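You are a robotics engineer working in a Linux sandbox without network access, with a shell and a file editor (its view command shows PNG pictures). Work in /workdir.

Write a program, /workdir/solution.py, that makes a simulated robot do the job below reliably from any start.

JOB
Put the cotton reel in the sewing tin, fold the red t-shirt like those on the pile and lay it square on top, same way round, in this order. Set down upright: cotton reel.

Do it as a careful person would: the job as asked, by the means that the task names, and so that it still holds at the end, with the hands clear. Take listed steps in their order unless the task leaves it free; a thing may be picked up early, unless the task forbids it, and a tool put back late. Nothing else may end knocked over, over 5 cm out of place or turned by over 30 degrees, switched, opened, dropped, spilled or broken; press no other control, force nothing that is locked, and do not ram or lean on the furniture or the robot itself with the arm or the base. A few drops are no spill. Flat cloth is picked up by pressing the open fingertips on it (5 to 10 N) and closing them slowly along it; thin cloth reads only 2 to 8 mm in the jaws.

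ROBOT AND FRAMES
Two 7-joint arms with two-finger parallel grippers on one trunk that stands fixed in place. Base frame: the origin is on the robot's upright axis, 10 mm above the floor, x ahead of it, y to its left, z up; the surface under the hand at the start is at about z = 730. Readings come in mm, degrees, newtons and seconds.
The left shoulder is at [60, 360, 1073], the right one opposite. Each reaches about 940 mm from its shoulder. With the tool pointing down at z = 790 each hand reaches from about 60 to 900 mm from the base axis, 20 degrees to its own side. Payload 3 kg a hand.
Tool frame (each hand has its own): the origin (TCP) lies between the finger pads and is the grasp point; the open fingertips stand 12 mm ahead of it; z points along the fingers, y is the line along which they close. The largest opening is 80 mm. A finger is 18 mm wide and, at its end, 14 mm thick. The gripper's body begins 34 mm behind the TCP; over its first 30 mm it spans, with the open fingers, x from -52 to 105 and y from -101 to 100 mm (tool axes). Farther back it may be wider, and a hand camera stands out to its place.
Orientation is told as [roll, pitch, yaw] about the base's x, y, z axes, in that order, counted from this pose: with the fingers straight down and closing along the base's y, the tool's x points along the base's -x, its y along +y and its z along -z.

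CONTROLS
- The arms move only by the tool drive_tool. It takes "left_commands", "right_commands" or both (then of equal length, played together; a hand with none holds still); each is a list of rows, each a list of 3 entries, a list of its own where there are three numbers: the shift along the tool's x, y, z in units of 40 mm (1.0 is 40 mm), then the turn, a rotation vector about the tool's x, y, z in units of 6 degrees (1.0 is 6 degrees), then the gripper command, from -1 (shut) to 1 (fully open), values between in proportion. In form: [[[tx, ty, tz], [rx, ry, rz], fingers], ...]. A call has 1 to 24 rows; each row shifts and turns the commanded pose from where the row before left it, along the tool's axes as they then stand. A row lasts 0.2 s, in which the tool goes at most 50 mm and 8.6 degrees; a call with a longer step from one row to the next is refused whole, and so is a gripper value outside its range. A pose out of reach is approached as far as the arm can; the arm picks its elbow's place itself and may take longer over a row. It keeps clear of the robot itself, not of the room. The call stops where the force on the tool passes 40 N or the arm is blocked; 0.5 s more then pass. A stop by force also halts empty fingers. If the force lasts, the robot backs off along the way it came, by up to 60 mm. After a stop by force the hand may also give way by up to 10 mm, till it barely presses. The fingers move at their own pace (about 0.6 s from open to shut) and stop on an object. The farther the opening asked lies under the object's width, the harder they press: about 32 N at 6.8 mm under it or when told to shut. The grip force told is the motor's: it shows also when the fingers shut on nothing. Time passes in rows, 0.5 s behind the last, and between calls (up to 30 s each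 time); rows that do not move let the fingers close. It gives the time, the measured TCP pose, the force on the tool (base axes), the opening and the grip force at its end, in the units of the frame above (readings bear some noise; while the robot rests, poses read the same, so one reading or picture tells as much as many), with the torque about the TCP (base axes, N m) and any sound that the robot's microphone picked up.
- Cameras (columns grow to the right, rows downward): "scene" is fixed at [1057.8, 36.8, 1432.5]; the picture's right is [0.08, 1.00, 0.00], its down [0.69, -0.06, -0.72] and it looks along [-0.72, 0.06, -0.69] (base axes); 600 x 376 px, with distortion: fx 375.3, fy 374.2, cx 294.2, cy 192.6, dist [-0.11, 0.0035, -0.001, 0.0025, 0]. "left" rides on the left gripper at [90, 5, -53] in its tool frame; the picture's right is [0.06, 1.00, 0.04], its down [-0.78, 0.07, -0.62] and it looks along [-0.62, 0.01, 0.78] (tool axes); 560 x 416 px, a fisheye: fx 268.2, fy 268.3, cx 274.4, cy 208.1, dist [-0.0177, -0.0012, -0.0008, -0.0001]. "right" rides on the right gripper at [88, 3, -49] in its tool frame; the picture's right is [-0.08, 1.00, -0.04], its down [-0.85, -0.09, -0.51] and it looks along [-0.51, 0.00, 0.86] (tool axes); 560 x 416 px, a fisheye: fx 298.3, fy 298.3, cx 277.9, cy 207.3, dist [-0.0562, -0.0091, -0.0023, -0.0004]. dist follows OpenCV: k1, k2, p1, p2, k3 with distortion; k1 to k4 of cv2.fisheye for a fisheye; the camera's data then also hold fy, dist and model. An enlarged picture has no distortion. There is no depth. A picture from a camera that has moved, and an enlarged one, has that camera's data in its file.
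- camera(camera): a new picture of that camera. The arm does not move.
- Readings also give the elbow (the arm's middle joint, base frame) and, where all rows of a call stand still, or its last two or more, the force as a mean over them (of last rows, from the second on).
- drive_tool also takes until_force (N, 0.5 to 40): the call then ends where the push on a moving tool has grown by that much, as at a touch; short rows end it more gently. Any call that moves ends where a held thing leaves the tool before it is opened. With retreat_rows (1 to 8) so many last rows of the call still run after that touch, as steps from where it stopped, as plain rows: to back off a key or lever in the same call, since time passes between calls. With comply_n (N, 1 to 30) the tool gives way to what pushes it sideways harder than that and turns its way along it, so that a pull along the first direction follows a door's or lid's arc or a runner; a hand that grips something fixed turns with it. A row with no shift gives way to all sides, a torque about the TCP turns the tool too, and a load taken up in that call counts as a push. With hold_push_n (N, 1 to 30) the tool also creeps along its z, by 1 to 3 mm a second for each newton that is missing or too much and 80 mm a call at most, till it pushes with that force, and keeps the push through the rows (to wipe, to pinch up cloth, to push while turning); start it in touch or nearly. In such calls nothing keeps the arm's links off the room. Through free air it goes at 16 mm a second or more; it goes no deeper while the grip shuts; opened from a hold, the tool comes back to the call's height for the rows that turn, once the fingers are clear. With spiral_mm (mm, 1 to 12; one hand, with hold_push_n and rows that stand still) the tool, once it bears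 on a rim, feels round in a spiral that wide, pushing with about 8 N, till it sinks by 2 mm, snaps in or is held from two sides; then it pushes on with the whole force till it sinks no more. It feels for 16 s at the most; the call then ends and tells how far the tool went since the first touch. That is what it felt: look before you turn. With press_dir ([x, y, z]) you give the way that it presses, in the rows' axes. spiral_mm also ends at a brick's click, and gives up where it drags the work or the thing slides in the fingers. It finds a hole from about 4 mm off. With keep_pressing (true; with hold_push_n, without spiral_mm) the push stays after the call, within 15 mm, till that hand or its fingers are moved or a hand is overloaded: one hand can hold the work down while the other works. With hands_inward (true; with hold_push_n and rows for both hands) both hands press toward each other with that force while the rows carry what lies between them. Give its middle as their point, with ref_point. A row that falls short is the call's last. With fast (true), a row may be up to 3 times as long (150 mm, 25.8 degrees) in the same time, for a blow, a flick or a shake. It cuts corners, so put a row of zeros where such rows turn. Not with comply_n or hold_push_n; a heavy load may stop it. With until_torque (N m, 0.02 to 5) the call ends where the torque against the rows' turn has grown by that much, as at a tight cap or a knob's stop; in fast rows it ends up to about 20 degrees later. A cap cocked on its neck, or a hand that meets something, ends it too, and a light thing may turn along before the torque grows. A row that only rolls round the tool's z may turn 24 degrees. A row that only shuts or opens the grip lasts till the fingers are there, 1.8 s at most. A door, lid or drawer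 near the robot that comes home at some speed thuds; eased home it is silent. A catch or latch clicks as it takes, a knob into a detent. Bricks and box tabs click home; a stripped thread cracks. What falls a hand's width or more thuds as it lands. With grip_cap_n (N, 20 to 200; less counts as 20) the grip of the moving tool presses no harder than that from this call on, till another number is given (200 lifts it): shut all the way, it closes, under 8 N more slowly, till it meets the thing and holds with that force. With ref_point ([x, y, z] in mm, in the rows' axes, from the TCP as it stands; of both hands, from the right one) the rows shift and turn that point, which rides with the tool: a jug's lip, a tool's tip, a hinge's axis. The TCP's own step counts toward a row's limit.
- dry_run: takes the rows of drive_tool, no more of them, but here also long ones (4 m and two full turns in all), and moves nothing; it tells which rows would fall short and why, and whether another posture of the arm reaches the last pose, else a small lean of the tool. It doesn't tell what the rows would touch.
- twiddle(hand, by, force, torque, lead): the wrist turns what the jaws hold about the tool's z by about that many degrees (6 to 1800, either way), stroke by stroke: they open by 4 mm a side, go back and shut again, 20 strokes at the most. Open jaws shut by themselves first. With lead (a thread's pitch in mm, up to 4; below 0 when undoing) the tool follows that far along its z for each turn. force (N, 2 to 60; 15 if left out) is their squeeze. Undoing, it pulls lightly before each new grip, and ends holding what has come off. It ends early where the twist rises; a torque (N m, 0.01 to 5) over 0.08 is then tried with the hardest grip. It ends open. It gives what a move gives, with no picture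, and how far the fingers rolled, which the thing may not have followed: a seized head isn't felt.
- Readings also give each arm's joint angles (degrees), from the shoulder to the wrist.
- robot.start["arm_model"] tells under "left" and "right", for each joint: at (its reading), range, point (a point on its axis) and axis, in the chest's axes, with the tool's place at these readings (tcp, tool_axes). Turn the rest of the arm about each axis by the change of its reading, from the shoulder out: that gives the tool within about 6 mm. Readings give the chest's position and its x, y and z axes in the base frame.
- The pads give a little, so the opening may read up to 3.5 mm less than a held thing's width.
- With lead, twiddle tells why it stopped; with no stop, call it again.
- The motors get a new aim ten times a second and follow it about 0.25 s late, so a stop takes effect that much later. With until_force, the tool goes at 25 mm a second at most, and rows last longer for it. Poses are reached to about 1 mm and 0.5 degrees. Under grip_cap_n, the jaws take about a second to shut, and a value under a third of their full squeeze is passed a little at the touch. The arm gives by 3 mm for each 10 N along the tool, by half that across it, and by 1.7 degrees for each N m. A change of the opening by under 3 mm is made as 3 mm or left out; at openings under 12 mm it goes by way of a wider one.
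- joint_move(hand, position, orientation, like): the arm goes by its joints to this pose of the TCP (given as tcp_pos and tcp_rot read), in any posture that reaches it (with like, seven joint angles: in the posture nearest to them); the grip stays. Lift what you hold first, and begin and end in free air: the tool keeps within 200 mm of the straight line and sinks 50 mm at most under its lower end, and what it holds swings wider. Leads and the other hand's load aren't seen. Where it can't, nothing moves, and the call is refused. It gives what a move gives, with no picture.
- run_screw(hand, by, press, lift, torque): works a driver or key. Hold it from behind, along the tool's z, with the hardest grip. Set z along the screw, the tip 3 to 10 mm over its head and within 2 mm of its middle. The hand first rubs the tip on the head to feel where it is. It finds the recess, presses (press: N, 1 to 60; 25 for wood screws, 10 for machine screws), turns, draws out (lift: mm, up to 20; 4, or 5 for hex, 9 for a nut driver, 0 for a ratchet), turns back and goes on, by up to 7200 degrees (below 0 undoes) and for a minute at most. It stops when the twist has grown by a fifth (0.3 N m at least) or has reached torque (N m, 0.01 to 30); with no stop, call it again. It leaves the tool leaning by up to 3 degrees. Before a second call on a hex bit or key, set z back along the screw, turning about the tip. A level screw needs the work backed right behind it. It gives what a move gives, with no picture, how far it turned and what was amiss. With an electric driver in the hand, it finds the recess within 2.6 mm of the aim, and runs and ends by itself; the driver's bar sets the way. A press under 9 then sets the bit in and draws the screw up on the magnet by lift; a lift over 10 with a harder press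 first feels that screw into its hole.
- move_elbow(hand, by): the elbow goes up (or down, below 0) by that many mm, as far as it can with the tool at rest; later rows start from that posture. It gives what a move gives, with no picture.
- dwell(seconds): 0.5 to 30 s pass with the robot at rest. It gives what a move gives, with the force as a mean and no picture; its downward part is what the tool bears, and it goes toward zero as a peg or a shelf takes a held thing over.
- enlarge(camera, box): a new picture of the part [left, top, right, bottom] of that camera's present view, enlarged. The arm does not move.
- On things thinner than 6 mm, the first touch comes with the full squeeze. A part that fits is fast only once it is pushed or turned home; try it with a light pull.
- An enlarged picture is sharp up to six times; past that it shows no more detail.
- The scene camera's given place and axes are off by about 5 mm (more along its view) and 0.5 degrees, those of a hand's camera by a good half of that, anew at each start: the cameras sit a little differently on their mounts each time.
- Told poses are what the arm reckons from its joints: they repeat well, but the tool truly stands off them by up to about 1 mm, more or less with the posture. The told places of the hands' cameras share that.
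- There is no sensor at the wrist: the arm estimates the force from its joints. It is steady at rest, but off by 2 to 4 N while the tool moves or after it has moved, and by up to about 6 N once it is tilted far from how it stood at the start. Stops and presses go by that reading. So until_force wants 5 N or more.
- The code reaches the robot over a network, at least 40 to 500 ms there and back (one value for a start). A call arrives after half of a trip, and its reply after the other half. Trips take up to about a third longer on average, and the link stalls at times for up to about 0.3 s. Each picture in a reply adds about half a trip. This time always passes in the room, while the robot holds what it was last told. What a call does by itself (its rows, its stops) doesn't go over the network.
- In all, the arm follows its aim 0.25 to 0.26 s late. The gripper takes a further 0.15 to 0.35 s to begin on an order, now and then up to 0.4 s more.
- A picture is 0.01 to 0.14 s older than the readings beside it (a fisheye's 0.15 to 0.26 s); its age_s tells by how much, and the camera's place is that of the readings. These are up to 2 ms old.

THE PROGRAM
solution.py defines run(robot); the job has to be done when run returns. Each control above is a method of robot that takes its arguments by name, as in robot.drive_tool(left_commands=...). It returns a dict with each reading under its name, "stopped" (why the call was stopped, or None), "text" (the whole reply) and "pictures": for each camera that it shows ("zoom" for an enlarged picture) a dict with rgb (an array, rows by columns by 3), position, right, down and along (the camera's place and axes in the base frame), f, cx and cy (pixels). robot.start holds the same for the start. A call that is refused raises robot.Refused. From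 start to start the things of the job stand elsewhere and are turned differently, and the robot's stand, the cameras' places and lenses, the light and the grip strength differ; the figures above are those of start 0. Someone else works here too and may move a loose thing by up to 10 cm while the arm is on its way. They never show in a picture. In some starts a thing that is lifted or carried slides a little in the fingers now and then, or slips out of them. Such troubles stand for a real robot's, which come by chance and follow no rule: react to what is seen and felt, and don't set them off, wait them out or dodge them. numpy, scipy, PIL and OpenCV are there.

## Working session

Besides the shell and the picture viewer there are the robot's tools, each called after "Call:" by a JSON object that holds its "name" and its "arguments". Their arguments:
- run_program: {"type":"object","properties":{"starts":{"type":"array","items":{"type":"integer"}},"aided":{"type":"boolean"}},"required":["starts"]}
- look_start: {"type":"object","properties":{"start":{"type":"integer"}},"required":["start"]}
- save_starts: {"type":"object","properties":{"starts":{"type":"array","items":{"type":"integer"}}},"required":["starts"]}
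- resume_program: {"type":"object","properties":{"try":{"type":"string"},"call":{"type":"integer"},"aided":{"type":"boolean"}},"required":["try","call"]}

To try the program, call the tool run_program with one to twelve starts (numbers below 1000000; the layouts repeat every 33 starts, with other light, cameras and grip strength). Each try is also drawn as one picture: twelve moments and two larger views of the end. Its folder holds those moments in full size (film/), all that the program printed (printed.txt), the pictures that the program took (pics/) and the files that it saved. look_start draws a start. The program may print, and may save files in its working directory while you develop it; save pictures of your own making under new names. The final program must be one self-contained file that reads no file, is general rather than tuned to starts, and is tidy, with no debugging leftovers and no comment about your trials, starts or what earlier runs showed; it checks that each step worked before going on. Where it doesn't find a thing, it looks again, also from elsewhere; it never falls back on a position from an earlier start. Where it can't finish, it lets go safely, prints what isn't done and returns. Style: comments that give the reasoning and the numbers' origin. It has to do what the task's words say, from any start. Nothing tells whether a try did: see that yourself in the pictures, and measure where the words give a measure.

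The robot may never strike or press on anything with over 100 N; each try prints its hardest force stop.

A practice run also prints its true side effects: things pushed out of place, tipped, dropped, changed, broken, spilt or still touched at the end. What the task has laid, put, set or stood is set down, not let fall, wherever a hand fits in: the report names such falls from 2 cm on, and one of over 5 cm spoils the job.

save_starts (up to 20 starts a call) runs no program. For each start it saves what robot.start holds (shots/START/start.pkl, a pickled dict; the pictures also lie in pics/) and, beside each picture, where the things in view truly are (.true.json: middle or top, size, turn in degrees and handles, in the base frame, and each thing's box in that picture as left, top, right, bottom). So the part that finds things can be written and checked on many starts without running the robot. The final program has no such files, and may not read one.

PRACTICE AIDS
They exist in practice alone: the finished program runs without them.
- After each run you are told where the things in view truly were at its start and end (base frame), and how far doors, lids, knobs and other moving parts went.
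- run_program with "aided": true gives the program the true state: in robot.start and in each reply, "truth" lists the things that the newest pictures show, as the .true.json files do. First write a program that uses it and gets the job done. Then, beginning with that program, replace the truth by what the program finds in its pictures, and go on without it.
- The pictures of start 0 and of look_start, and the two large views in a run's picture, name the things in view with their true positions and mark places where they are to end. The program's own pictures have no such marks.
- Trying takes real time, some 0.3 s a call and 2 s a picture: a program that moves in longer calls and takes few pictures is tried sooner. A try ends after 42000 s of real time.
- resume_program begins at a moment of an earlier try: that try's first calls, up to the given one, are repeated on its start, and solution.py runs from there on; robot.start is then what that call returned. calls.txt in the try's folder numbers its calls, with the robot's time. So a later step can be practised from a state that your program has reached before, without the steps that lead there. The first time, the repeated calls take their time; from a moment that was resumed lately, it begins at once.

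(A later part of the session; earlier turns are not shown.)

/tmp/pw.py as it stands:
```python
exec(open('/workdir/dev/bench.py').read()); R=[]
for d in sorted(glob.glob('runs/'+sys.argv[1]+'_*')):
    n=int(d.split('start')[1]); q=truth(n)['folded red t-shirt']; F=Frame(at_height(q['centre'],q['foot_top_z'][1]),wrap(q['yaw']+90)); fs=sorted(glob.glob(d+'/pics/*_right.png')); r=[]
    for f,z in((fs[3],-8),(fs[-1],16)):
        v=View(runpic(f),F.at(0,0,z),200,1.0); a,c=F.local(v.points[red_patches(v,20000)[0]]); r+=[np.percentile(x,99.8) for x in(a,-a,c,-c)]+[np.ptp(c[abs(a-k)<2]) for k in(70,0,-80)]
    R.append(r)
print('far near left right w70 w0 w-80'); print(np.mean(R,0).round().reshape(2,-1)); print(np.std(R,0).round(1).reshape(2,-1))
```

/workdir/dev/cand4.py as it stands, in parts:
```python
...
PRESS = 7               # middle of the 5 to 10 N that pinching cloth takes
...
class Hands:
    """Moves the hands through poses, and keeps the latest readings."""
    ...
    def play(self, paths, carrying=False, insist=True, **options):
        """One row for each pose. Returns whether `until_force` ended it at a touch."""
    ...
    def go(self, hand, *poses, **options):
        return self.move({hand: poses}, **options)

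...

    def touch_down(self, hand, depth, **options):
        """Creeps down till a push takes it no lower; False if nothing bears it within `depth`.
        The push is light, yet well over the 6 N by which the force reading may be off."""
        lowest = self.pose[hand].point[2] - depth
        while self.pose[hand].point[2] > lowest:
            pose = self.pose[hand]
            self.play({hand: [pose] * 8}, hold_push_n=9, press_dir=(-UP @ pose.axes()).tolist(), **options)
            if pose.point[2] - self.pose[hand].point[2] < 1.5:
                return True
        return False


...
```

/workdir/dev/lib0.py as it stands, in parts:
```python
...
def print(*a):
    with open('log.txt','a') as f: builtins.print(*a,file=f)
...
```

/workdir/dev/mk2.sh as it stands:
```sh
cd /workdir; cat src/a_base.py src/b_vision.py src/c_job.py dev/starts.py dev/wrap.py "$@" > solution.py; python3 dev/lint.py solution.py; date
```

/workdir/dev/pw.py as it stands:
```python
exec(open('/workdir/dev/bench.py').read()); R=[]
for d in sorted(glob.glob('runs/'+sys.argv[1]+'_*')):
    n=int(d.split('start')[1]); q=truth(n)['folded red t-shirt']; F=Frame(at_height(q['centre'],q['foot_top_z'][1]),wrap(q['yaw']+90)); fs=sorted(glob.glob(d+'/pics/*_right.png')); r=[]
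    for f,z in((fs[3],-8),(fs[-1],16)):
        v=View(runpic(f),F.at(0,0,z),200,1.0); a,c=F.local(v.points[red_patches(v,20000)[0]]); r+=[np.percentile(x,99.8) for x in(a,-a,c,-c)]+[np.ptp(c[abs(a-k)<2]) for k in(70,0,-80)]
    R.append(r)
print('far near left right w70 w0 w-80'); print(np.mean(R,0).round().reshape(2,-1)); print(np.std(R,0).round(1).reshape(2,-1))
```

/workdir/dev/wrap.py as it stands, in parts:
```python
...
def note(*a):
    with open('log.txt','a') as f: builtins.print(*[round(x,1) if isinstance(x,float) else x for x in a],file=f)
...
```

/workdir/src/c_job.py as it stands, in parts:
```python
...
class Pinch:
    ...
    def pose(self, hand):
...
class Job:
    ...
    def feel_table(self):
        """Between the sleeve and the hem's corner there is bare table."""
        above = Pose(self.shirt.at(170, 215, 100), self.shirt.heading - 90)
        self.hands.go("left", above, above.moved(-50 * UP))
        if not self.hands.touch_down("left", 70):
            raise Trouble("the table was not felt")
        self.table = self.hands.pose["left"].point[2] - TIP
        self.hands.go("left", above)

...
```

Call:
{"name": "run_program", "arguments": {"starts": [235,236,237,238,239,240,241,242,276,244,245]}}

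```text
start 235: the program ran to its end; ended at 499 s after 257 calls; force stops 0; side effects: none; picture: runs/055_start235/film.png
truly, at the start (base frame, mm): cotton reel middle [476.0, -16.0, 762.0], turned 24.0 degrees; sewing tin top [721.0, -152.0, 742.0], turned -3.0 degrees; red t-shirt middle [545.0, 240.0, 741.0], its own corners (two of the hem, then the upper outer ends) [[331.0, 8.0, 739.0], [254.0, 362.0, 739.0], [613.0, 534.0, 740.0], [667.0, 42.0, 740.0]], the middle of its top edge [763.0, 285.0, 739.0], 100% lying open; folded red t-shirt middle [463.0, -232.0, 789.0], turned -78.0 degrees; folded red t-shirt middle [464.0, -228.0, 769.0], turned -77.0 degrees; sewing tin middle [721.0, -152.0, 762.0], turned -3.0 degrees; folded red t-shirt middle [471.0, -235.0, 748.0], turned -80.0 degrees
truly, at the end (base frame, mm): cotton reel middle [722.0, -152.0, 766.0], turned 24.0 degrees; sewing tin top [721.0, -152.0, 742.0], turned -3.0 degrees; red t-shirt middle [456.0, -228.0, 812.0], its own corners (two of the hem, then the upper outer ends) [[540.0, -125.0, 805.0], [571.0, -250.0, 805.0], [510.0, -191.0, 809.0], [503.0, -244.0, 812.0]], the middle of its top edge [574.0, -199.0, 801.0], 30% lying open; folded red t-shirt middle [463.0, -232.0, 789.0], turned -78.0 degrees; folded red t-shirt middle [464.0, -228.0, 769.0], turned -77.0 degrees; folded red t-shirt middle [471.0, -235.0, 748.0], turned -80.0 degrees; sewing tin middle [721.0, -152.0, 762.0], turned -3.0 degrees
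Done: the reel stands in the tin and the folded t-shirt lies on the pile.

start 236: the program ran to its end; ended at 544 s after 255 calls; force stops 0; side effects: none; picture: runs/055_start236/film.png
truly, at the start (base frame, mm): cotton reel middle [482.0, -18.0, 754.0], turned 27.0 degrees; sewing tin top [814.0, -181.0, 735.0], turned 24.0 degrees; red t-shirt middle [658.0, 272.0, 734.0], its own corners (two of the hem, then the upper outer ends) [[425.0, 56.0, 733.0], [376.0, 417.0, 734.0], [747.0, 561.0, 734.0], [820.0, 17.0, 734.0]], the middle of its top edge [880.0, 302.0, 733.0], 100% lying open; folded red t-shirt middle [529.0, -209.0, 783.0], turned -89.0 degrees; folded red t-shirt middle [527.0, -211.0, 762.0], turned -88.0 degrees; folded red t-shirt middle [533.0, -219.0, 742.0], turned -91.0 degrees; sewing tin middle [814.0, -181.0, 757.0], turned 24.0 degrees
truly, at the end (base frame, mm): cotton reel middle [816.0, -185.0, 758.0], turned 26.0 degrees; sewing tin top [814.0, -181.0, 735.0], turned 24.0 degrees; red t-shirt middle [526.0, -208.0, 806.0], its own corners (two of the hem, then the upper outer ends) [[626.0, -139.0, 801.0], [623.0, -233.0, 800.0], [579.0, -175.0, 800.0], [578.0, -244.0, 814.0]], the middle of its top edge [649.0, -215.0, 793.0], 28% lying open; folded red t-shirt middle [529.0, -209.0, 783.0], turned -89.0 degrees; folded red t-shirt middle [527.0, -211.0, 762.0], turned -88.0 degrees; folded red t-shirt middle [533.0, -219.0, 742.0], turned -91.0 degrees; sewing tin middle [814.0, -181.0, 757.0], turned 24.0 degrees
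Done: the reel stands in the tin and the folded t-shirt lies on the pile.

start 237: the program ran to its end; ended at 524 s after 246 calls; force stops 0; side effects: none; picture: runs/055_start237/film.png
truly, at the start (base frame, mm): cotton reel middle [370.0, 37.0, 755.0], turned 116.0 degrees; sewing tin top [780.0, -131.0, 735.0], turned -8.0 degrees; red t-shirt middle [615.0, 328.0, 733.0], its own corners (two of the hem, then the upper outer ends) [[366.0, 132.0, 733.0], [345.0, 496.0, 734.0], [726.0, 609.0, 734.0], [757.0, 61.0, 734.0]], the middle of its top edge [838.0, 341.0, 733.0], 100% lying open; folded red t-shirt middle [425.0, -155.0, 783.0], turned -90.0 degrees; folded red t-shirt middle [423.0, -154.0, 762.0], turned -88.0 degrees; folded red t-shirt middle [428.0, -162.0, 741.0], turned -91.0 degrees; sewing tin middle [780.0, -131.0, 755.0], turned -8.0 degrees
truly, at the end (base frame, mm): cotton reel middle [782.0, -133.0, 758.0], turned 116.0 degrees; sewing tin top [780.0, -131.0, 735.0], turned -8.0 degrees; red t-shirt middle [423.0, -154.0, 806.0], its own corners (two of the hem, then the upper outer ends) [[519.0, -107.0, 802.0], [513.0, -208.0, 801.0], [480.0, -123.0, 807.0], [471.0, -183.0, 813.0]], the middle of its top edge [545.0, -151.0, 791.0], 29% lying open; folded red t-shirt middle [425.0, -155.0, 783.0], turned -90.0 degrees; folded red t-shirt middle [428.0, -162.0, 741.0], turned -91.0 degrees; folded red t-shirt middle [423.0, -154.0, 762.0], turned -88.0 degrees; sewing tin middle [780.0, -131.0, 755.0], turned -8.0 degrees
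Done: the reel stands in the tin and the folded t-shirt lies on the pile.

start 238: the program ran to its end; ended at 476 s after 243 calls; force stops 0; side effects: none; picture: runs/055_start238/film.png
truly, at the start (base frame, mm): cotton reel middle [479.0, -124.0, 767.0], turned -3.0 degrees; sewing tin top [658.0, -310.0, 748.0], turned -9.0 degrees; red t-shirt middle [684.0, 193.0, 746.0], its own corners (two of the hem, then the upper outer ends) [[409.0, 34.0, 746.0], [441.0, 397.0, 747.0], [834.0, 455.0, 747.0], [786.0, -92.0, 747.0]], the middle of its top edge [907.0, 173.0, 746.0], 100% lying open; folded red t-shirt middle [411.0, -299.0, 796.0], turned -99.0 degrees; folded red t-shirt middle [413.0, -297.0, 775.0], turned -98.0 degrees; folded red t-shirt middle [416.0, -305.0, 754.0], turned -101.0 degrees; sewing tin middle [658.0, -310.0, 771.0], turned -9.0 degrees
truly, at the end (base frame, mm): cotton reel middle [657.0, -312.0, 771.0], turned -3.0 degrees; sewing tin top [659.0, -310.0, 748.0], turned -9.0 degrees; red t-shirt middle [404.0, -302.0, 820.0], its own corners (two of the hem, then the upper outer ends) [[499.0, -269.0, 819.0], [488.0, -360.0, 821.0], [469.0, -278.0, 828.0], [458.0, -349.0, 830.0]], the middle of its top edge [526.0, -325.0, 807.0], 29% lying open; sewing tin middle [659.0, -310.0, 771.0], turned -9.0 degrees; folded red t-shirt middle [411.0, -299.0, 796.0], turned -99.0 degrees; folded red t-shirt middle [413.0, -297.0, 775.0], turned -98.0 degrees; folded red t-shirt middle [416.0, -305.0, 754.0], turned -101.0 degrees
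Done: the reel stands in the tin and the folded t-shirt lies on the pile.

start 239: the program ran to its end; ended at 456 s after 238 calls; force stops 0; side effects: none; picture: runs/055_start239/film.png
truly, at the start (base frame, mm): cotton reel middle [448.0, -93.0, 762.0], turned 12.0 degrees; sewing tin top [796.0, -247.0, 743.0], turned 5.0 degrees; red t-shirt middle [593.0, 208.0, 741.0], its own corners (two of the hem, then the upper outer ends) [[333.0, 27.0, 741.0], [334.0, 391.0, 742.0], [721.0, 482.0, 742.0], [719.0, -67.0, 742.0]], the middle of its top edge [817.0, 208.0, 741.0], 100% lying open; folded red t-shirt middle [452.0, -284.0, 791.0], turned -89.0 degrees; sewing tin middle [796.0, -247.0, 766.0], turned 5.0 degrees; folded red t-shirt middle [453.0, -280.0, 770.0], turned -88.0 degrees; folded red t-shirt middle [459.0, -288.0, 749.0], turned -91.0 degrees
truly, at the end (base frame, mm): cotton reel middle [801.0, -245.0, 766.0], turned 12.0 degrees; sewing tin top [796.0, -247.0, 743.0], turned 5.0 degrees; red t-shirt middle [452.0, -282.0, 814.0], its own corners (two of the hem, then the upper outer ends) [[550.0, -228.0, 808.0], [566.0, -359.0, 804.0], [514.0, -257.0, 815.0], [487.0, -319.0, 819.0]], the middle of its top edge [574.0, -269.0, 797.0], 28% lying open; folded red t-shirt middle [452.0, -284.0, 791.0], turned -89.0 degrees; folded red t-shirt middle [453.0, -280.0, 770.0], turned -88.0 degrees; folded red t-shirt middle [459.0, -288.0, 749.0], turned -91.0 degrees; sewing tin middle [796.0, -247.0, 766.0], turned 5.0 degrees
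Done: the reel stands in the tin and the folded t-shirt lies on the pile.

start 240: the program ran to its end; ended at 481 s after 248 calls; force stops 0; side effects: none; picture: runs/055_start240/film.png
truly, at the start (base frame, mm): cotton reel middle [550.0, -40.0, 757.0], turned 41.0 degrees; sewing tin top [795.0, -135.0, 735.0], turned 2.0 degrees; red t-shirt middle [584.0, 280.0, 734.0], its own corners (two of the hem, then the upper outer ends) [[373.0, 42.0, 733.0], [289.0, 397.0, 734.0], [643.0, 577.0, 734.0], [771.0, 43.0, 734.0]], the middle of its top edge [801.0, 332.0, 733.0], 100% lying open; folded red t-shirt middle [528.0, -228.0, 783.0], turned -76.0 degrees; folded red t-shirt middle [529.0, -226.0, 763.0], turned -75.0 degrees; folded red t-shirt middle [534.0, -232.0, 742.0], turned -78.0 degrees; sewing tin middle [795.0, -135.0, 755.0], turned 2.0 degrees
truly, at the end (base frame, mm): cotton reel middle [796.0, -137.0, 761.0], turned 40.0 degrees; sewing tin top [795.0, -135.0, 735.0], turned 2.0 degrees; red t-shirt middle [518.0, -231.0, 806.0], its own corners (two of the hem, then the upper outer ends) [[610.0, -176.0, 800.0], [622.0, -251.0, 800.0], [568.0, -185.0, 804.0], [569.0, -264.0, 821.0]], the middle of its top edge [640.0, -187.0, 794.0], 27% lying open; folded red t-shirt middle [528.0, -228.0, 783.0], turned -76.0 degrees; folded red t-shirt middle [529.0, -226.0, 763.0], turned -75.0 degrees; folded red t-shirt middle [534.0, -232.0, 742.0], turned -78.0 degrees; sewing tin middle [795.0, -135.0, 755.0], turned 2.0 degrees
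Done: the reel stands in the tin and the folded t-shirt lies on the pile.

start 241: the program ran to its end; ended at 466 s after 240 calls; force stops 0; side effects: none; picture: runs/055_start241/film.png
truly, at the start (base frame, mm): cotton reel middle [349.0, 73.0, 761.0], turned 79.0 degrees; sewing tin top [689.0, -197.0, 739.0], turned 4.0 degrees; red t-shirt middle [711.0, 185.0, 738.0], its own corners (two of the hem, then the upper outer ends) [[422.0, 53.0, 737.0], [489.0, 411.0, 738.0], [886.0, 432.0, 738.0], [786.0, -108.0, 738.0]], the middle of its top edge [931.0, 144.0, 737.0], 100% lying open; sewing tin middle [689.0, -197.0, 760.0], turned 4.0 degrees; folded red t-shirt middle [425.0, -250.0, 787.0], turned -101.0 degrees; folded red t-shirt middle [427.0, -248.0, 766.0], turned -100.0 degrees; folded red t-shirt middle [430.0, -256.0, 746.0], turned -102.0 degrees
truly, at the end (base frame, mm): cotton reel middle [693.0, -198.0, 765.0], turned 78.0 degrees; sewing tin top [689.0, -197.0, 739.0], turned 4.0 degrees; red t-shirt middle [421.0, -253.0, 810.0], its own corners (two of the hem, then the upper outer ends) [[535.0, -203.0, 807.0], [519.0, -304.0, 807.0], [485.0, -237.0, 809.0], [448.0, -310.0, 814.0]], the middle of its top edge [538.0, -282.0, 799.0], 28% lying open; folded red t-shirt middle [425.0, -250.0, 787.0], turned -101.0 degrees; folded red t-shirt middle [427.0, -248.0, 766.0], turned -100.0 degrees; folded red t-shirt middle [430.0, -256.0, 746.0], turned -102.0 degrees; sewing tin middle [689.0, -197.0, 760.0], turned 4.0 degrees
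Done: the reel stands in the tin and the folded t-shirt lies on the pile.

start 242: the program ran to its end; ended at 468 s after 243 calls; force stops 0; side effects: none; picture: runs/055_start242/film.png
truly, at the start (base frame, mm): cotton reel middle [490.0, -30.0, 770.0], turned 4.0 degrees; sewing tin top [733.0, -248.0, 750.0], turned -58.0 degrees; red t-shirt middle [641.0, 174.0, 749.0], its own corners (two of the hem, then the upper outer ends) [[362.0, 22.0, 748.0], [405.0, 383.0, 748.0], [801.0, 428.0, 748.0], [696.0, -1.0, 779.0]], the middle of its top edge [862.0, 143.0, 748.0], 100% lying open; sewing tin middle [733.0, -248.0, 770.0], turned -58.0 degrees; folded red t-shirt middle [401.0, -245.0, 798.0], turned -97.0 degrees; folded red t-shirt middle [402.0, -241.0, 777.0], turned -96.0 degrees; folded red t-shirt middle [408.0, -249.0, 756.0], turned -98.0 degrees
truly, at the end (base frame, mm): cotton reel middle [734.0, -248.0, 774.0], turned 4.0 degrees; sewing tin top [733.0, -248.0, 750.0], turned -58.0 degrees; red t-shirt middle [389.0, -241.0, 820.0], its own corners (two of the hem, then the upper outer ends) [[489.0, -210.0, 813.0], [473.0, -314.0, 820.0], [456.0, -226.0, 817.0], [431.0, -286.0, 825.0]], the middle of its top edge [523.0, -255.0, 806.0], 30% lying open; sewing tin middle [733.0, -248.0, 770.0], turned -58.0 degrees; folded red t-shirt middle [401.0, -245.0, 798.0], turned -97.0 degrees; folded red t-shirt middle [402.0, -241.0, 777.0], turned -96.0 degrees; folded red t-shirt middle [408.0, -249.0, 756.0], turned -98.0 degrees
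Done: the reel stands in the tin and the folded t-shirt lies on the pile.

start 276: the program ran to its end; ended at 443 s after 239 calls; force stops 0; side effects: none; picture: runs/055_start276/film.png
truly, at the start (base frame, mm): cotton reel middle [262.0, -103.0, 757.0], turned -30.0 degrees; sewing tin top [695.0, -387.0, 736.0], turned -37.0 degrees; red t-shirt middle [624.0, 63.0, 735.0], its own corners (two of the hem, then the upper outer ends) [[375.0, -134.0, 734.0], [355.0, 230.0, 735.0], [735.0, 345.0, 735.0], [767.0, -203.0, 735.0]], the middle of its top edge [848.0, 76.0, 734.0], 100% lying open; folded red t-shirt middle [371.0, -388.0, 784.0], turned -101.0 degrees; folded red t-shirt middle [368.0, -389.0, 764.0], turned -100.0 degrees; folded red t-shirt middle [373.0, -398.0, 743.0], turned -102.0 degrees; sewing tin middle [695.0, -387.0, 757.0], turned -37.0 degrees
truly, at the end (base frame, mm): cotton reel middle [697.0, -385.0, 761.0], turned -30.0 degrees; sewing tin top [695.0, -387.0, 736.0], turned -37.0 degrees; red t-shirt middle [364.0, -387.0, 807.0], its own corners (two of the hem, then the upper outer ends) [[459.0, -373.0, 806.0], [454.0, -461.0, 800.0], [428.0, -353.0, 809.0], [414.0, -429.0, 812.0]], the middle of its top edge [490.0, -407.0, 794.0], 29% lying open; sewing tin middle [695.0, -387.0, 757.0], turned -37.0 degrees; folded red t-shirt middle [371.0, -388.0, 784.0], turned -101.0 degrees; folded red t-shirt middle [368.0, -389.0, 764.0], turned -100.0 degrees; folded red t-shirt middle [373.0, -398.0, 743.0], turned -102.0 degrees
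Done: the reel stands in the tin and the folded t-shirt lies on the pile.

start 244: the program ran to its end; ended at 489 s after 246 calls; force stops 1, the hardest at 40 N; side effects: none; picture: runs/055_start244/film.png
truly, at the start (base frame, mm): cotton reel middle [302.0, 31.0, 773.0], turned 27.0 degrees; sewing tin top [666.0, -46.0, 752.0], turned 41.0 degrees; red t-shirt middle [510.0, 371.0, 750.0], its own corners (two of the hem, then the upper outer ends) [[310.0, 125.0, 750.0], [210.0, 476.0, 750.0], [557.0, 670.0, 751.0], [707.0, 142.0, 751.0]], the middle of its top edge [725.0, 433.0, 750.0], 100% lying open; folded red t-shirt middle [438.0, -116.0, 800.0], turned -82.0 degrees; folded red t-shirt middle [438.0, -115.0, 779.0], turned -81.0 degrees; folded red t-shirt middle [443.0, -122.0, 758.0], turned -84.0 degrees; sewing tin middle [666.0, -46.0, 772.0], turned 41.0 degrees
truly, at the end (base frame, mm): cotton reel middle [666.0, -53.0, 777.0], turned 28.0 degrees; sewing tin top [666.0, -46.0, 752.0], turned 41.0 degrees; red t-shirt middle [430.0, -117.0, 822.0], its own corners (two of the hem, then the upper outer ends) [[538.0, -41.0, 814.0], [537.0, -139.0, 823.0], [467.0, -77.0, 825.0], [482.0, -145.0, 824.0]], the middle of its top edge [547.0, -100.0, 813.0], 29% lying open; folded red t-shirt middle [438.0, -116.0, 800.0], turned -82.0 degrees; folded red t-shirt middle [443.0, -122.0, 758.0], turned -84.0 degrees; folded red t-shirt middle [438.0, -115.0, 779.0], turned -81.0 degrees; sewing tin middle [666.0, -46.0, 772.0], turned 41.0 degrees
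Done: the reel stands in the tin and the folded t-shirt lies on the pile.

start 245: the program ran to its end; ended at 468 s after 257 calls; force stops 0; side effects: none; picture: runs/055_start245/film.png
truly, at the start (base frame, mm): cotton reel middle [398.0, 35.0, 757.0], turned 1.0 degrees; sewing tin top [692.0, -231.0, 737.0], turned -20.0 degrees; red t-shirt middle [706.0, 301.0, 735.0], its own corners (two of the hem, then the upper outer ends) [[469.0, 89.0, 735.0], [427.0, 452.0, 736.0], [800.0, 588.0, 736.0], [864.0, 43.0, 736.0]], the middle of its top edge [928.0, 327.0, 735.0], 100% lying open; folded red t-shirt middle [470.0, -194.0, 785.0], turned -101.0 degrees; folded red t-shirt middle [467.0, -194.0, 764.0], turned -100.0 degrees; sewing tin middle [692.0, -231.0, 760.0], turned -20.0 degrees; folded red t-shirt middle [472.0, -203.0, 743.0], turned -103.0 degrees
truly, at the end (base frame, mm): cotton reel middle [695.0, -228.0, 761.0], turned 1.0 degrees; sewing tin top [693.0, -231.0, 737.0], turned -20.0 degrees; red t-shirt middle [458.0, -181.0, 810.0], its own corners (two of the hem, then the upper outer ends) [[566.0, -159.0, 808.0], [549.0, -217.0, 807.0], [512.0, -141.0, 809.0], [505.0, -227.0, 822.0]], the middle of its top edge [582.0, -197.0, 797.0], 27% lying open; sewing tin middle [693.0, -231.0, 760.0], turned -20.0 degrees; folded red t-shirt middle [470.0, -194.0, 785.0], turned -101.0 degrees; folded red t-shirt middle [467.0, -194.0, 764.0], turned -100.0 degrees; folded red t-shirt middle [472.0, -203.0, 743.0], turned -103.0 degrees
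Done: the reel stands in the tin and the folded t-shirt lies on the pile.
```

```bash
cd /workdir; python3 dev/fin.py 055; python3 dev/pw.py 055
```

```text
start  size   far near left right (beyond the top shirt) turn  rise
 235  250x239   -1    6   21    2    2.3   23
 236  245x222   -1    2    5    2   -1.7   21
 237  242x227   -1   -1   10    2    1.4   19
 238  250x225   -3    9   -1   10    0.1   24
 239  248x234    7   -3    9   11    1.8   26
 240  250x214   -2    9   -1    0    1.2   26
 241  243x217    3   -4   -4    7   -1.4   22
 242  259x230   -0   15    5   10   -1.0   31
 244  241x230   -6    2    8    7   -0.2   16
 245  251x226   -4   11   22  -11    2.9   32
 276  253x224    0    9    5    4    2.0   24
far near left right w70 w0 w-80
[[114. 114. 101. 104. 206. 206. 191.]
 [119. 125. 113. 109. 225. 218. 204.]]
[[1.8 2.3 1.7 2.3 1.7 2.2 2.5]
 [3.3 5.7 8.  5.8 7.2 6.1 4.1]]
```

View /tmp/a.png

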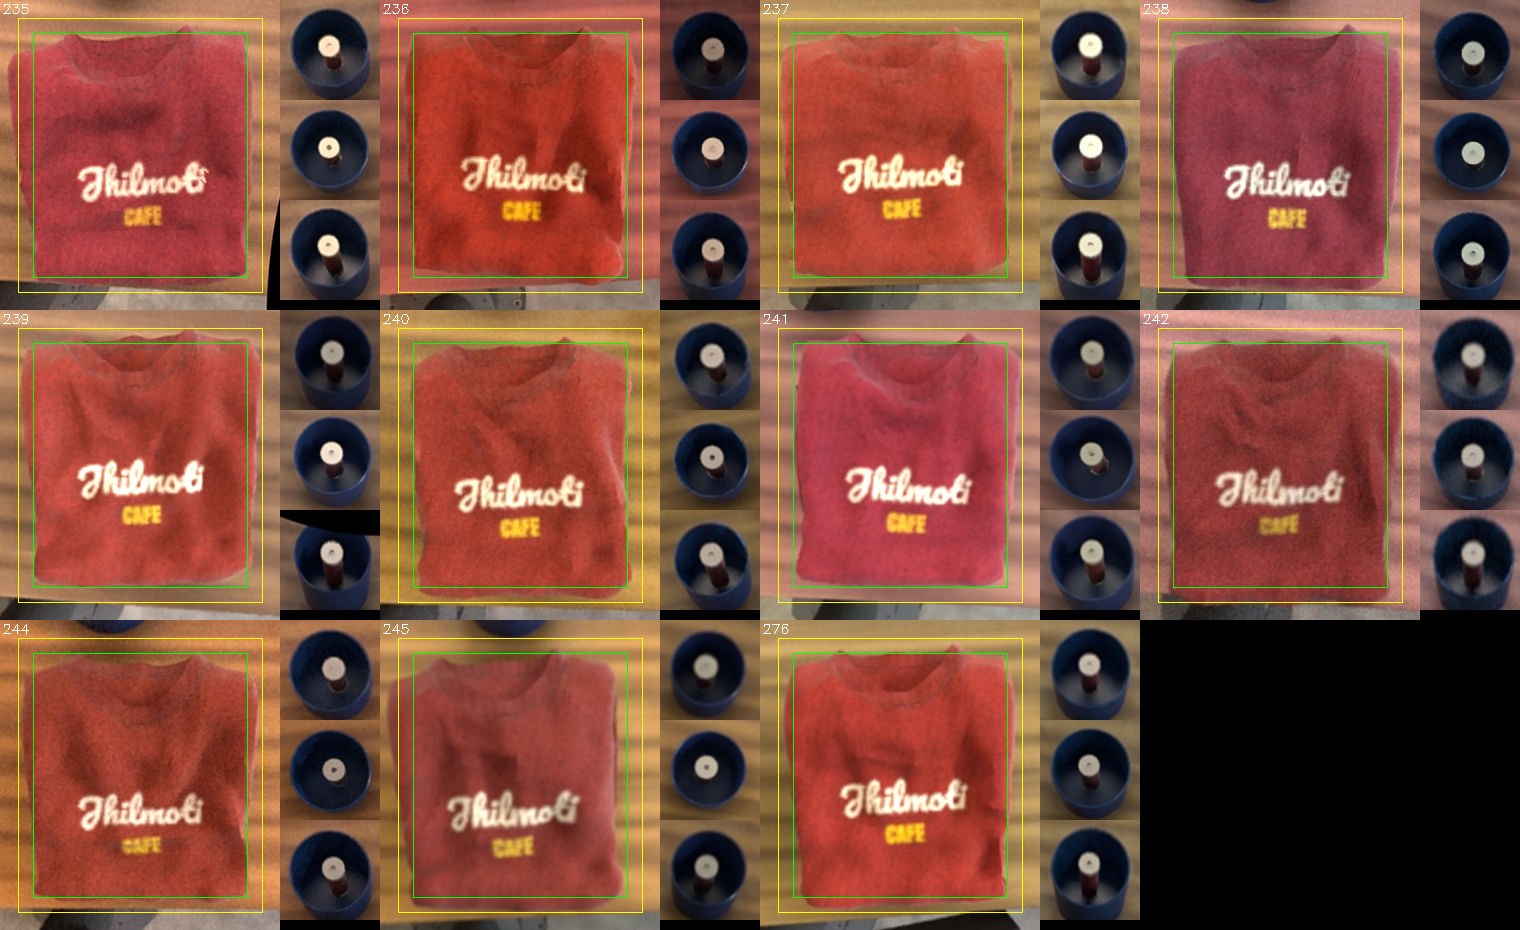

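```bash
cd /workdir && for d in 050_start211 050_start218 055_start244 055_start245; do echo $d; ls runs/$d/pics/*.png | xargs -n1 basename | tr '\n' ' ' | sed 's/.png//g;s/_right/r/g;s/_left/l/g' | cut -c21-; echo; done; python3 - <<'E'
for d in('050_start211','055_start244'):
    L=[l.split() for l in open(f'/workdir/runs/{d}/calls.txt') if l[0].isdigit()]; t=0; o=[]
    for l in L[:62]:
        if l[3]!='dwell': o.append('%s%s%.1f'%(l[0],l[3][0],float(l[1])-t) if l[3]!='camera' else '|')
        t=float(l[1])
    print(' '.join(o))
E
grep -l STOP runs/04[1-9]*/log.txt | head; ls -d runs/049* runs/046* runs/045*
```

```text
050_start211
006l 024l 031r 034r 038r 043r 047r 050r 054r 064r 076r 080r 089l 093r 103l 120l 126l 141l 144r 154l 169l 174l 187l 190l 194r 203l 213l 218r 223r 226r 234l 246l 256l 260l 263r 268l 270r 282r 287r 291r 

050_start218
006l 024l 031r 036r 041r 046r 050r 053r 057r 067r 079r 083r 092l 105l 109r 116l 131l 135l 150l 153r 160l 176l 180l 193l 196l 204l 207l 210r 217l 226l 232r 237r 240r 247l 259l 271l 275l 278r 283l 285r 298r 303r 306r 

055_start244
006l 024l 031r 036r 039r 045r 048r 052r 055r 066r 078r 083r 092l 096r 106l 120l 126l 141l 144r 154l 169l 173l 186l 189l 193r 199l 209l 215r 219r 222r 230l 242l 253l 256l 259r 265l 267r 278r 282r 286r 

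055_start245
006l 018l 025r 028r 033r 038r 042r 046r 049r 059r 070r 074r 083l 097l 100r 110l 127l 132l 147l 150r 159l 174l 179l 192l 195l 199r 208l 218l 224r 229r 233r 240l 252l 263l 267l 270r 278l 280r 291r 295r 299r 

1d4.1 2d3.9 3j1.6 | 6d3.5 7d2.1 8d1.4 9d1.2 10d0.9 11d1.1 12d2.2 13d2.1 14d2.2 15d0.9 16d3.9 17j1.3 | 20d3.2 21j1.6 22d4.0 | 25d2.2 | 28d2.2 | 31d3.2 32j1.5 | 35d3.0 | 38d2.8 | 41d1.6 | 44d1.6 45d3.0 46d1.5 47d1.2 48d3.5 49d1.5 | 52d0.8 53d1.2 54d2.1 55d2.2 56d1.5 57d1.4 58d2.1 59j1.0 | 62d2.3
1d4.0 2d4.1 3j1.6 | 6d4.0 7d2.3 8d1.5 9d1.5 10d1.1 11d1.3 12d2.3 13d2.3 14d2.3 15d1.1 16d4.1 17j1.2 | 20d3.8 21j1.8 22d4.1 | 25d2.5 26j1.8 | 29d2.4 | 32d3.6 33j0.9 | 36d3.2 | 39d3.0 | 42d1.8 | 45d1.8 46d3.1 47d1.3 48d1.3 49d3.7 50d1.6 | 53d1.1 54d1.2 55d2.3 56d2.3 57d1.7 58d1.5 59d2.3 60j1.0 |
runs/041_start168/log.txt
runs/042_start144/log.txt
runs/042_start182/log.txt
runs/042_start192/log.txt
runs/042_start194/log.txt
runs/043_start102/log.txt
runs/043_start134/log.txt
runs/043_start182/log.txt
runs/044_start102/log.txt
runs/044_start195/log.txt
runs/045_start195
runs/046_start134
runs/046_start144
runs/046_start165
runs/046_start192
runs/046_start194
runs/046_start195
runs/049_start204
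```

```bash
cd /workdir && python3 dev/rep.py 055 | cut -c1-130; python3 dev/rep.py 053 | cut -d'|' -f2 | sed 's/.*corners//' | tr '\n' ';'; cat > dev/m_r2.py <<'E'
def whole(robot):
    H=Hands(robot); p0=H.pose['left']
    for push in (9,6,9,6,5):
        for k in range(2):
            try: H.play({'left':[H.pose['left']]*8},hold_push_n=push,press_dir=[0,0,1])
            except Trouble: pass
            note(push,H.pose['left'].point[2],H.reading['left_ft_force'])
        H.go('left',p0)
E
bash dev/mk2.sh dev/m_r2.py
```

```text
235 pile dh -1.6 off -1 -1  size 229x205| held-pile 4.0 half 79 corners 104 -111 skew -0.9
236 pile dh -1.9 off 1 -1  size 229x206| held-pile 2.4 half 86 corners 102 -74 skew 3.7
237 pile dh -0.6 off -0 -1  size 229x206| held-pile 0.9 half 84 corners 111 -108 skew 0.4
238 pile dh -1.3 off -2 -4  size 229x205| held-pile 4.4 half 83 corners 99 -114 skew -2.0
239 pile dh -1.6 off 3 -5  size 230x206| held-pile -0.5 half 84 corners 109 -104 skew 0.7
240 pile dh -1.4 off -2 -3  size 228x205| held-pile -2.1 half 84 corners 98 -102 skew -0.5
241 pile dh -1.1 off 2 -2  size 229x206| held-pile 1.3 half 81 corners 104 -112 skew -1.0
242 pile dh -1.3 off -3 -5  size 227x204| held-pile 2.4 half 90 corners 113 -101 skew 1.7
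244 pile dh -1.4 off -1 -1  size 230x206| held-pile 6.7 half 87 corners 100 -97 skew 0.5
245 pile dh -1.4 off -2 2  size 229x205| held-pile 1.6 half 77 corners 100 -98 skew 0.2
276 pile dh -0.9 off -1 -2  size 229x206| held-pile 2.7 half 77 corners 89 -114 skew -3.4
 109 -120 skew -1.5; 114 -97 skew 2.2; 95 -116 skew -2.7; 108 -98 skew 1.4; 97 -107 skew -1.4; 95 -111 skew -2.1; 118 -107 skew 1.4;UNUSED STARTS
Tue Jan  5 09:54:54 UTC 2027
numpy/lib/_function_base_impl.py:571: RuntimeWarning: Mean of empty slice.
  avg = a.mean(axis, **keepdims_kw)
numpy/_core/_methods.py:136: RuntimeWarning: invalid value encountered in divide
  ret = um.true_divide(
numpy/lib/_function_base_impl.py:3057: RuntimeWarning: Degrees of freedom <= 0 for slice
  c = cov(x, y, rowvar, dtype=dtype)
numpy/lib/_function_base_impl.py:2914: RuntimeWarning: divide by zero encountered in divide
  c *= np.true_divide(1, fact)
numpy/lib/_function_base_impl.py:2914: RuntimeWarning: invalid value encountered in multiply
  c *= np.true_divide(1, fact)
Traceback (most recent call last):
  File "/workdir/dev/rep.py", line 9, in <module>
    z=match_height(P,F.at(-15,0),80,F.origin[2]+np.arange(-30.,30)); v=View(P[1],at_height(F.origin,z-10),260,1.0); b=red_patches(v,25000)[0]; B=fit_folded(v,b,F.heading)
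                                                                                                                      ~~~~~~~~~~~~~~~~~~~~^^^
IndexError: list index out of range
```

Call:
{"name": "resume_program", "arguments": {"try": "055_start244", "call": 6}}

```text
start 244: the program ran to its end; ended at 42 s after 15 calls; force stops 1, the hardest at 40 N; side effects: none; picture: runs/056_start244/film.png
truly, at the start (base frame, mm): cotton reel middle [302.0, 31.0, 773.0], turned 27.0 degrees; sewing tin top [666.0, -46.0, 752.0], turned 41.0 degrees; red t-shirt middle [510.0, 371.0, 750.0], its own corners (two of the hem, then the upper outer ends) [[310.0, 125.0, 750.0], [210.0, 476.0, 750.0], [557.0, 670.0, 751.0], [707.0, 142.0, 751.0]], the middle of its top edge [725.0, 433.0, 750.0], 100% lying open; folded red t-shirt middle [438.0, -116.0, 800.0], turned -82.0 degrees; folded red t-shirt middle [438.0, -115.0, 779.0], turned -81.0 degrees; folded red t-shirt middle [443.0, -122.0, 758.0], turned -84.0 degrees; sewing tin middle [666.0, -46.0, 772.0], turned 41.0 degrees
truly, at the end (base frame, mm): cotton reel middle [302.0, 31.0, 773.0], turned 27.0 degrees; sewing tin top [666.0, -46.0, 752.0], turned 41.0 degrees; red t-shirt middle [510.0, 371.0, 750.0], its own corners (two of the hem, then the upper outer ends) [[310.0, 125.0, 750.0], [210.0, 476.0, 750.0], [557.0, 670.0, 751.0], [707.0, 142.0, 751.0]], the middle of its top edge [725.0, 433.0, 750.0], 100% lying open; folded red t-shirt middle [438.0, -116.0, 800.0], turned -82.0 degrees; folded red t-shirt middle [443.0, -122.0, 758.0], turned -84.0 degrees; folded red t-shirt middle [438.0, -115.0, 779.0], turned -81.0 degrees; sewing tin middle [666.0, -46.0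, 772.0], turned 41.0 degrees
```

```bash
cd /workdir && cp dev/cand4.py solution.py; cut -c1-120 runs/056*/log.txt
```

```text
P
9 768.0 [-1.3, -1.2, 0.9]
9 760.0 [-2.8, -1.1, 8.7]
6 772.7 [-1.5, -0.8, 0.7]
6 763.1 [-0.1, -0.1, 1.3]
9 771.3 [-0.6, 0.2, 0.4]
  #8 STOP in row 6 (left hand): the force on the tool passed its limit at 40 N (the readings are from 
  TROUBLE the arm was stopped in row 6 (left hand): the force on the tool passed its limit at 40 N (the readin ['_run_co
9 760.2 [-0.4, 0.3, 0.5]
6 780.4 [-0.7, -0.2, 1.2]
6 768.8 [-1.1, -0.1, 0.8]
5 779.5 [-0.4, -0.1, 1.1]
5 772.7 [-1.1, -0.5, 1.0]
real 15.2
```

```bash
cd /workdir && python3 - <<'E'
import sys; sys.path.insert(0,'/workdir/dev'); from ed import *
sub('src/a_base.py','def touch_down(self, hand, depth, **options):','def touch_down(self, hand, depth, push=9, **options):',
 'The push is light, yet well over the 6 N by which the force reading may be off."""','The push is light, yet 3 N over what the force reading of a tilted hand may be off."""',
 'hold_push_n=9, press_dir','hold_push_n=push, press_dir')
sub('src/c_job.py','''        if not self.hands.touch_down("left", 70):
''','''        if not self.hands.touch_down("left", 70, PRESS):    # enough when upright, and it lands more gently
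''')
E
cat src/a_base.py src/b_vision.py src/c_job.py > solution.py; python3 dev/lint.py solution.py; cp solution.py dev/cand5.py; diff dev/cand4.py solution.py | grep '^>'
```

```text
>     def touch_down(self, hand, depth, push=9, **options):
>         The push is light, yet 3 N over what the force reading of a tilted hand may be off."""
>             self.play({hand: [pose] * 8}, hold_push_n=push, press_dir=(-UP @ pose.axes()).tolist(), **options)
>         if not self.hands.touch_down("left", 70, PRESS):    # enough when upright, and it lands more gently
```

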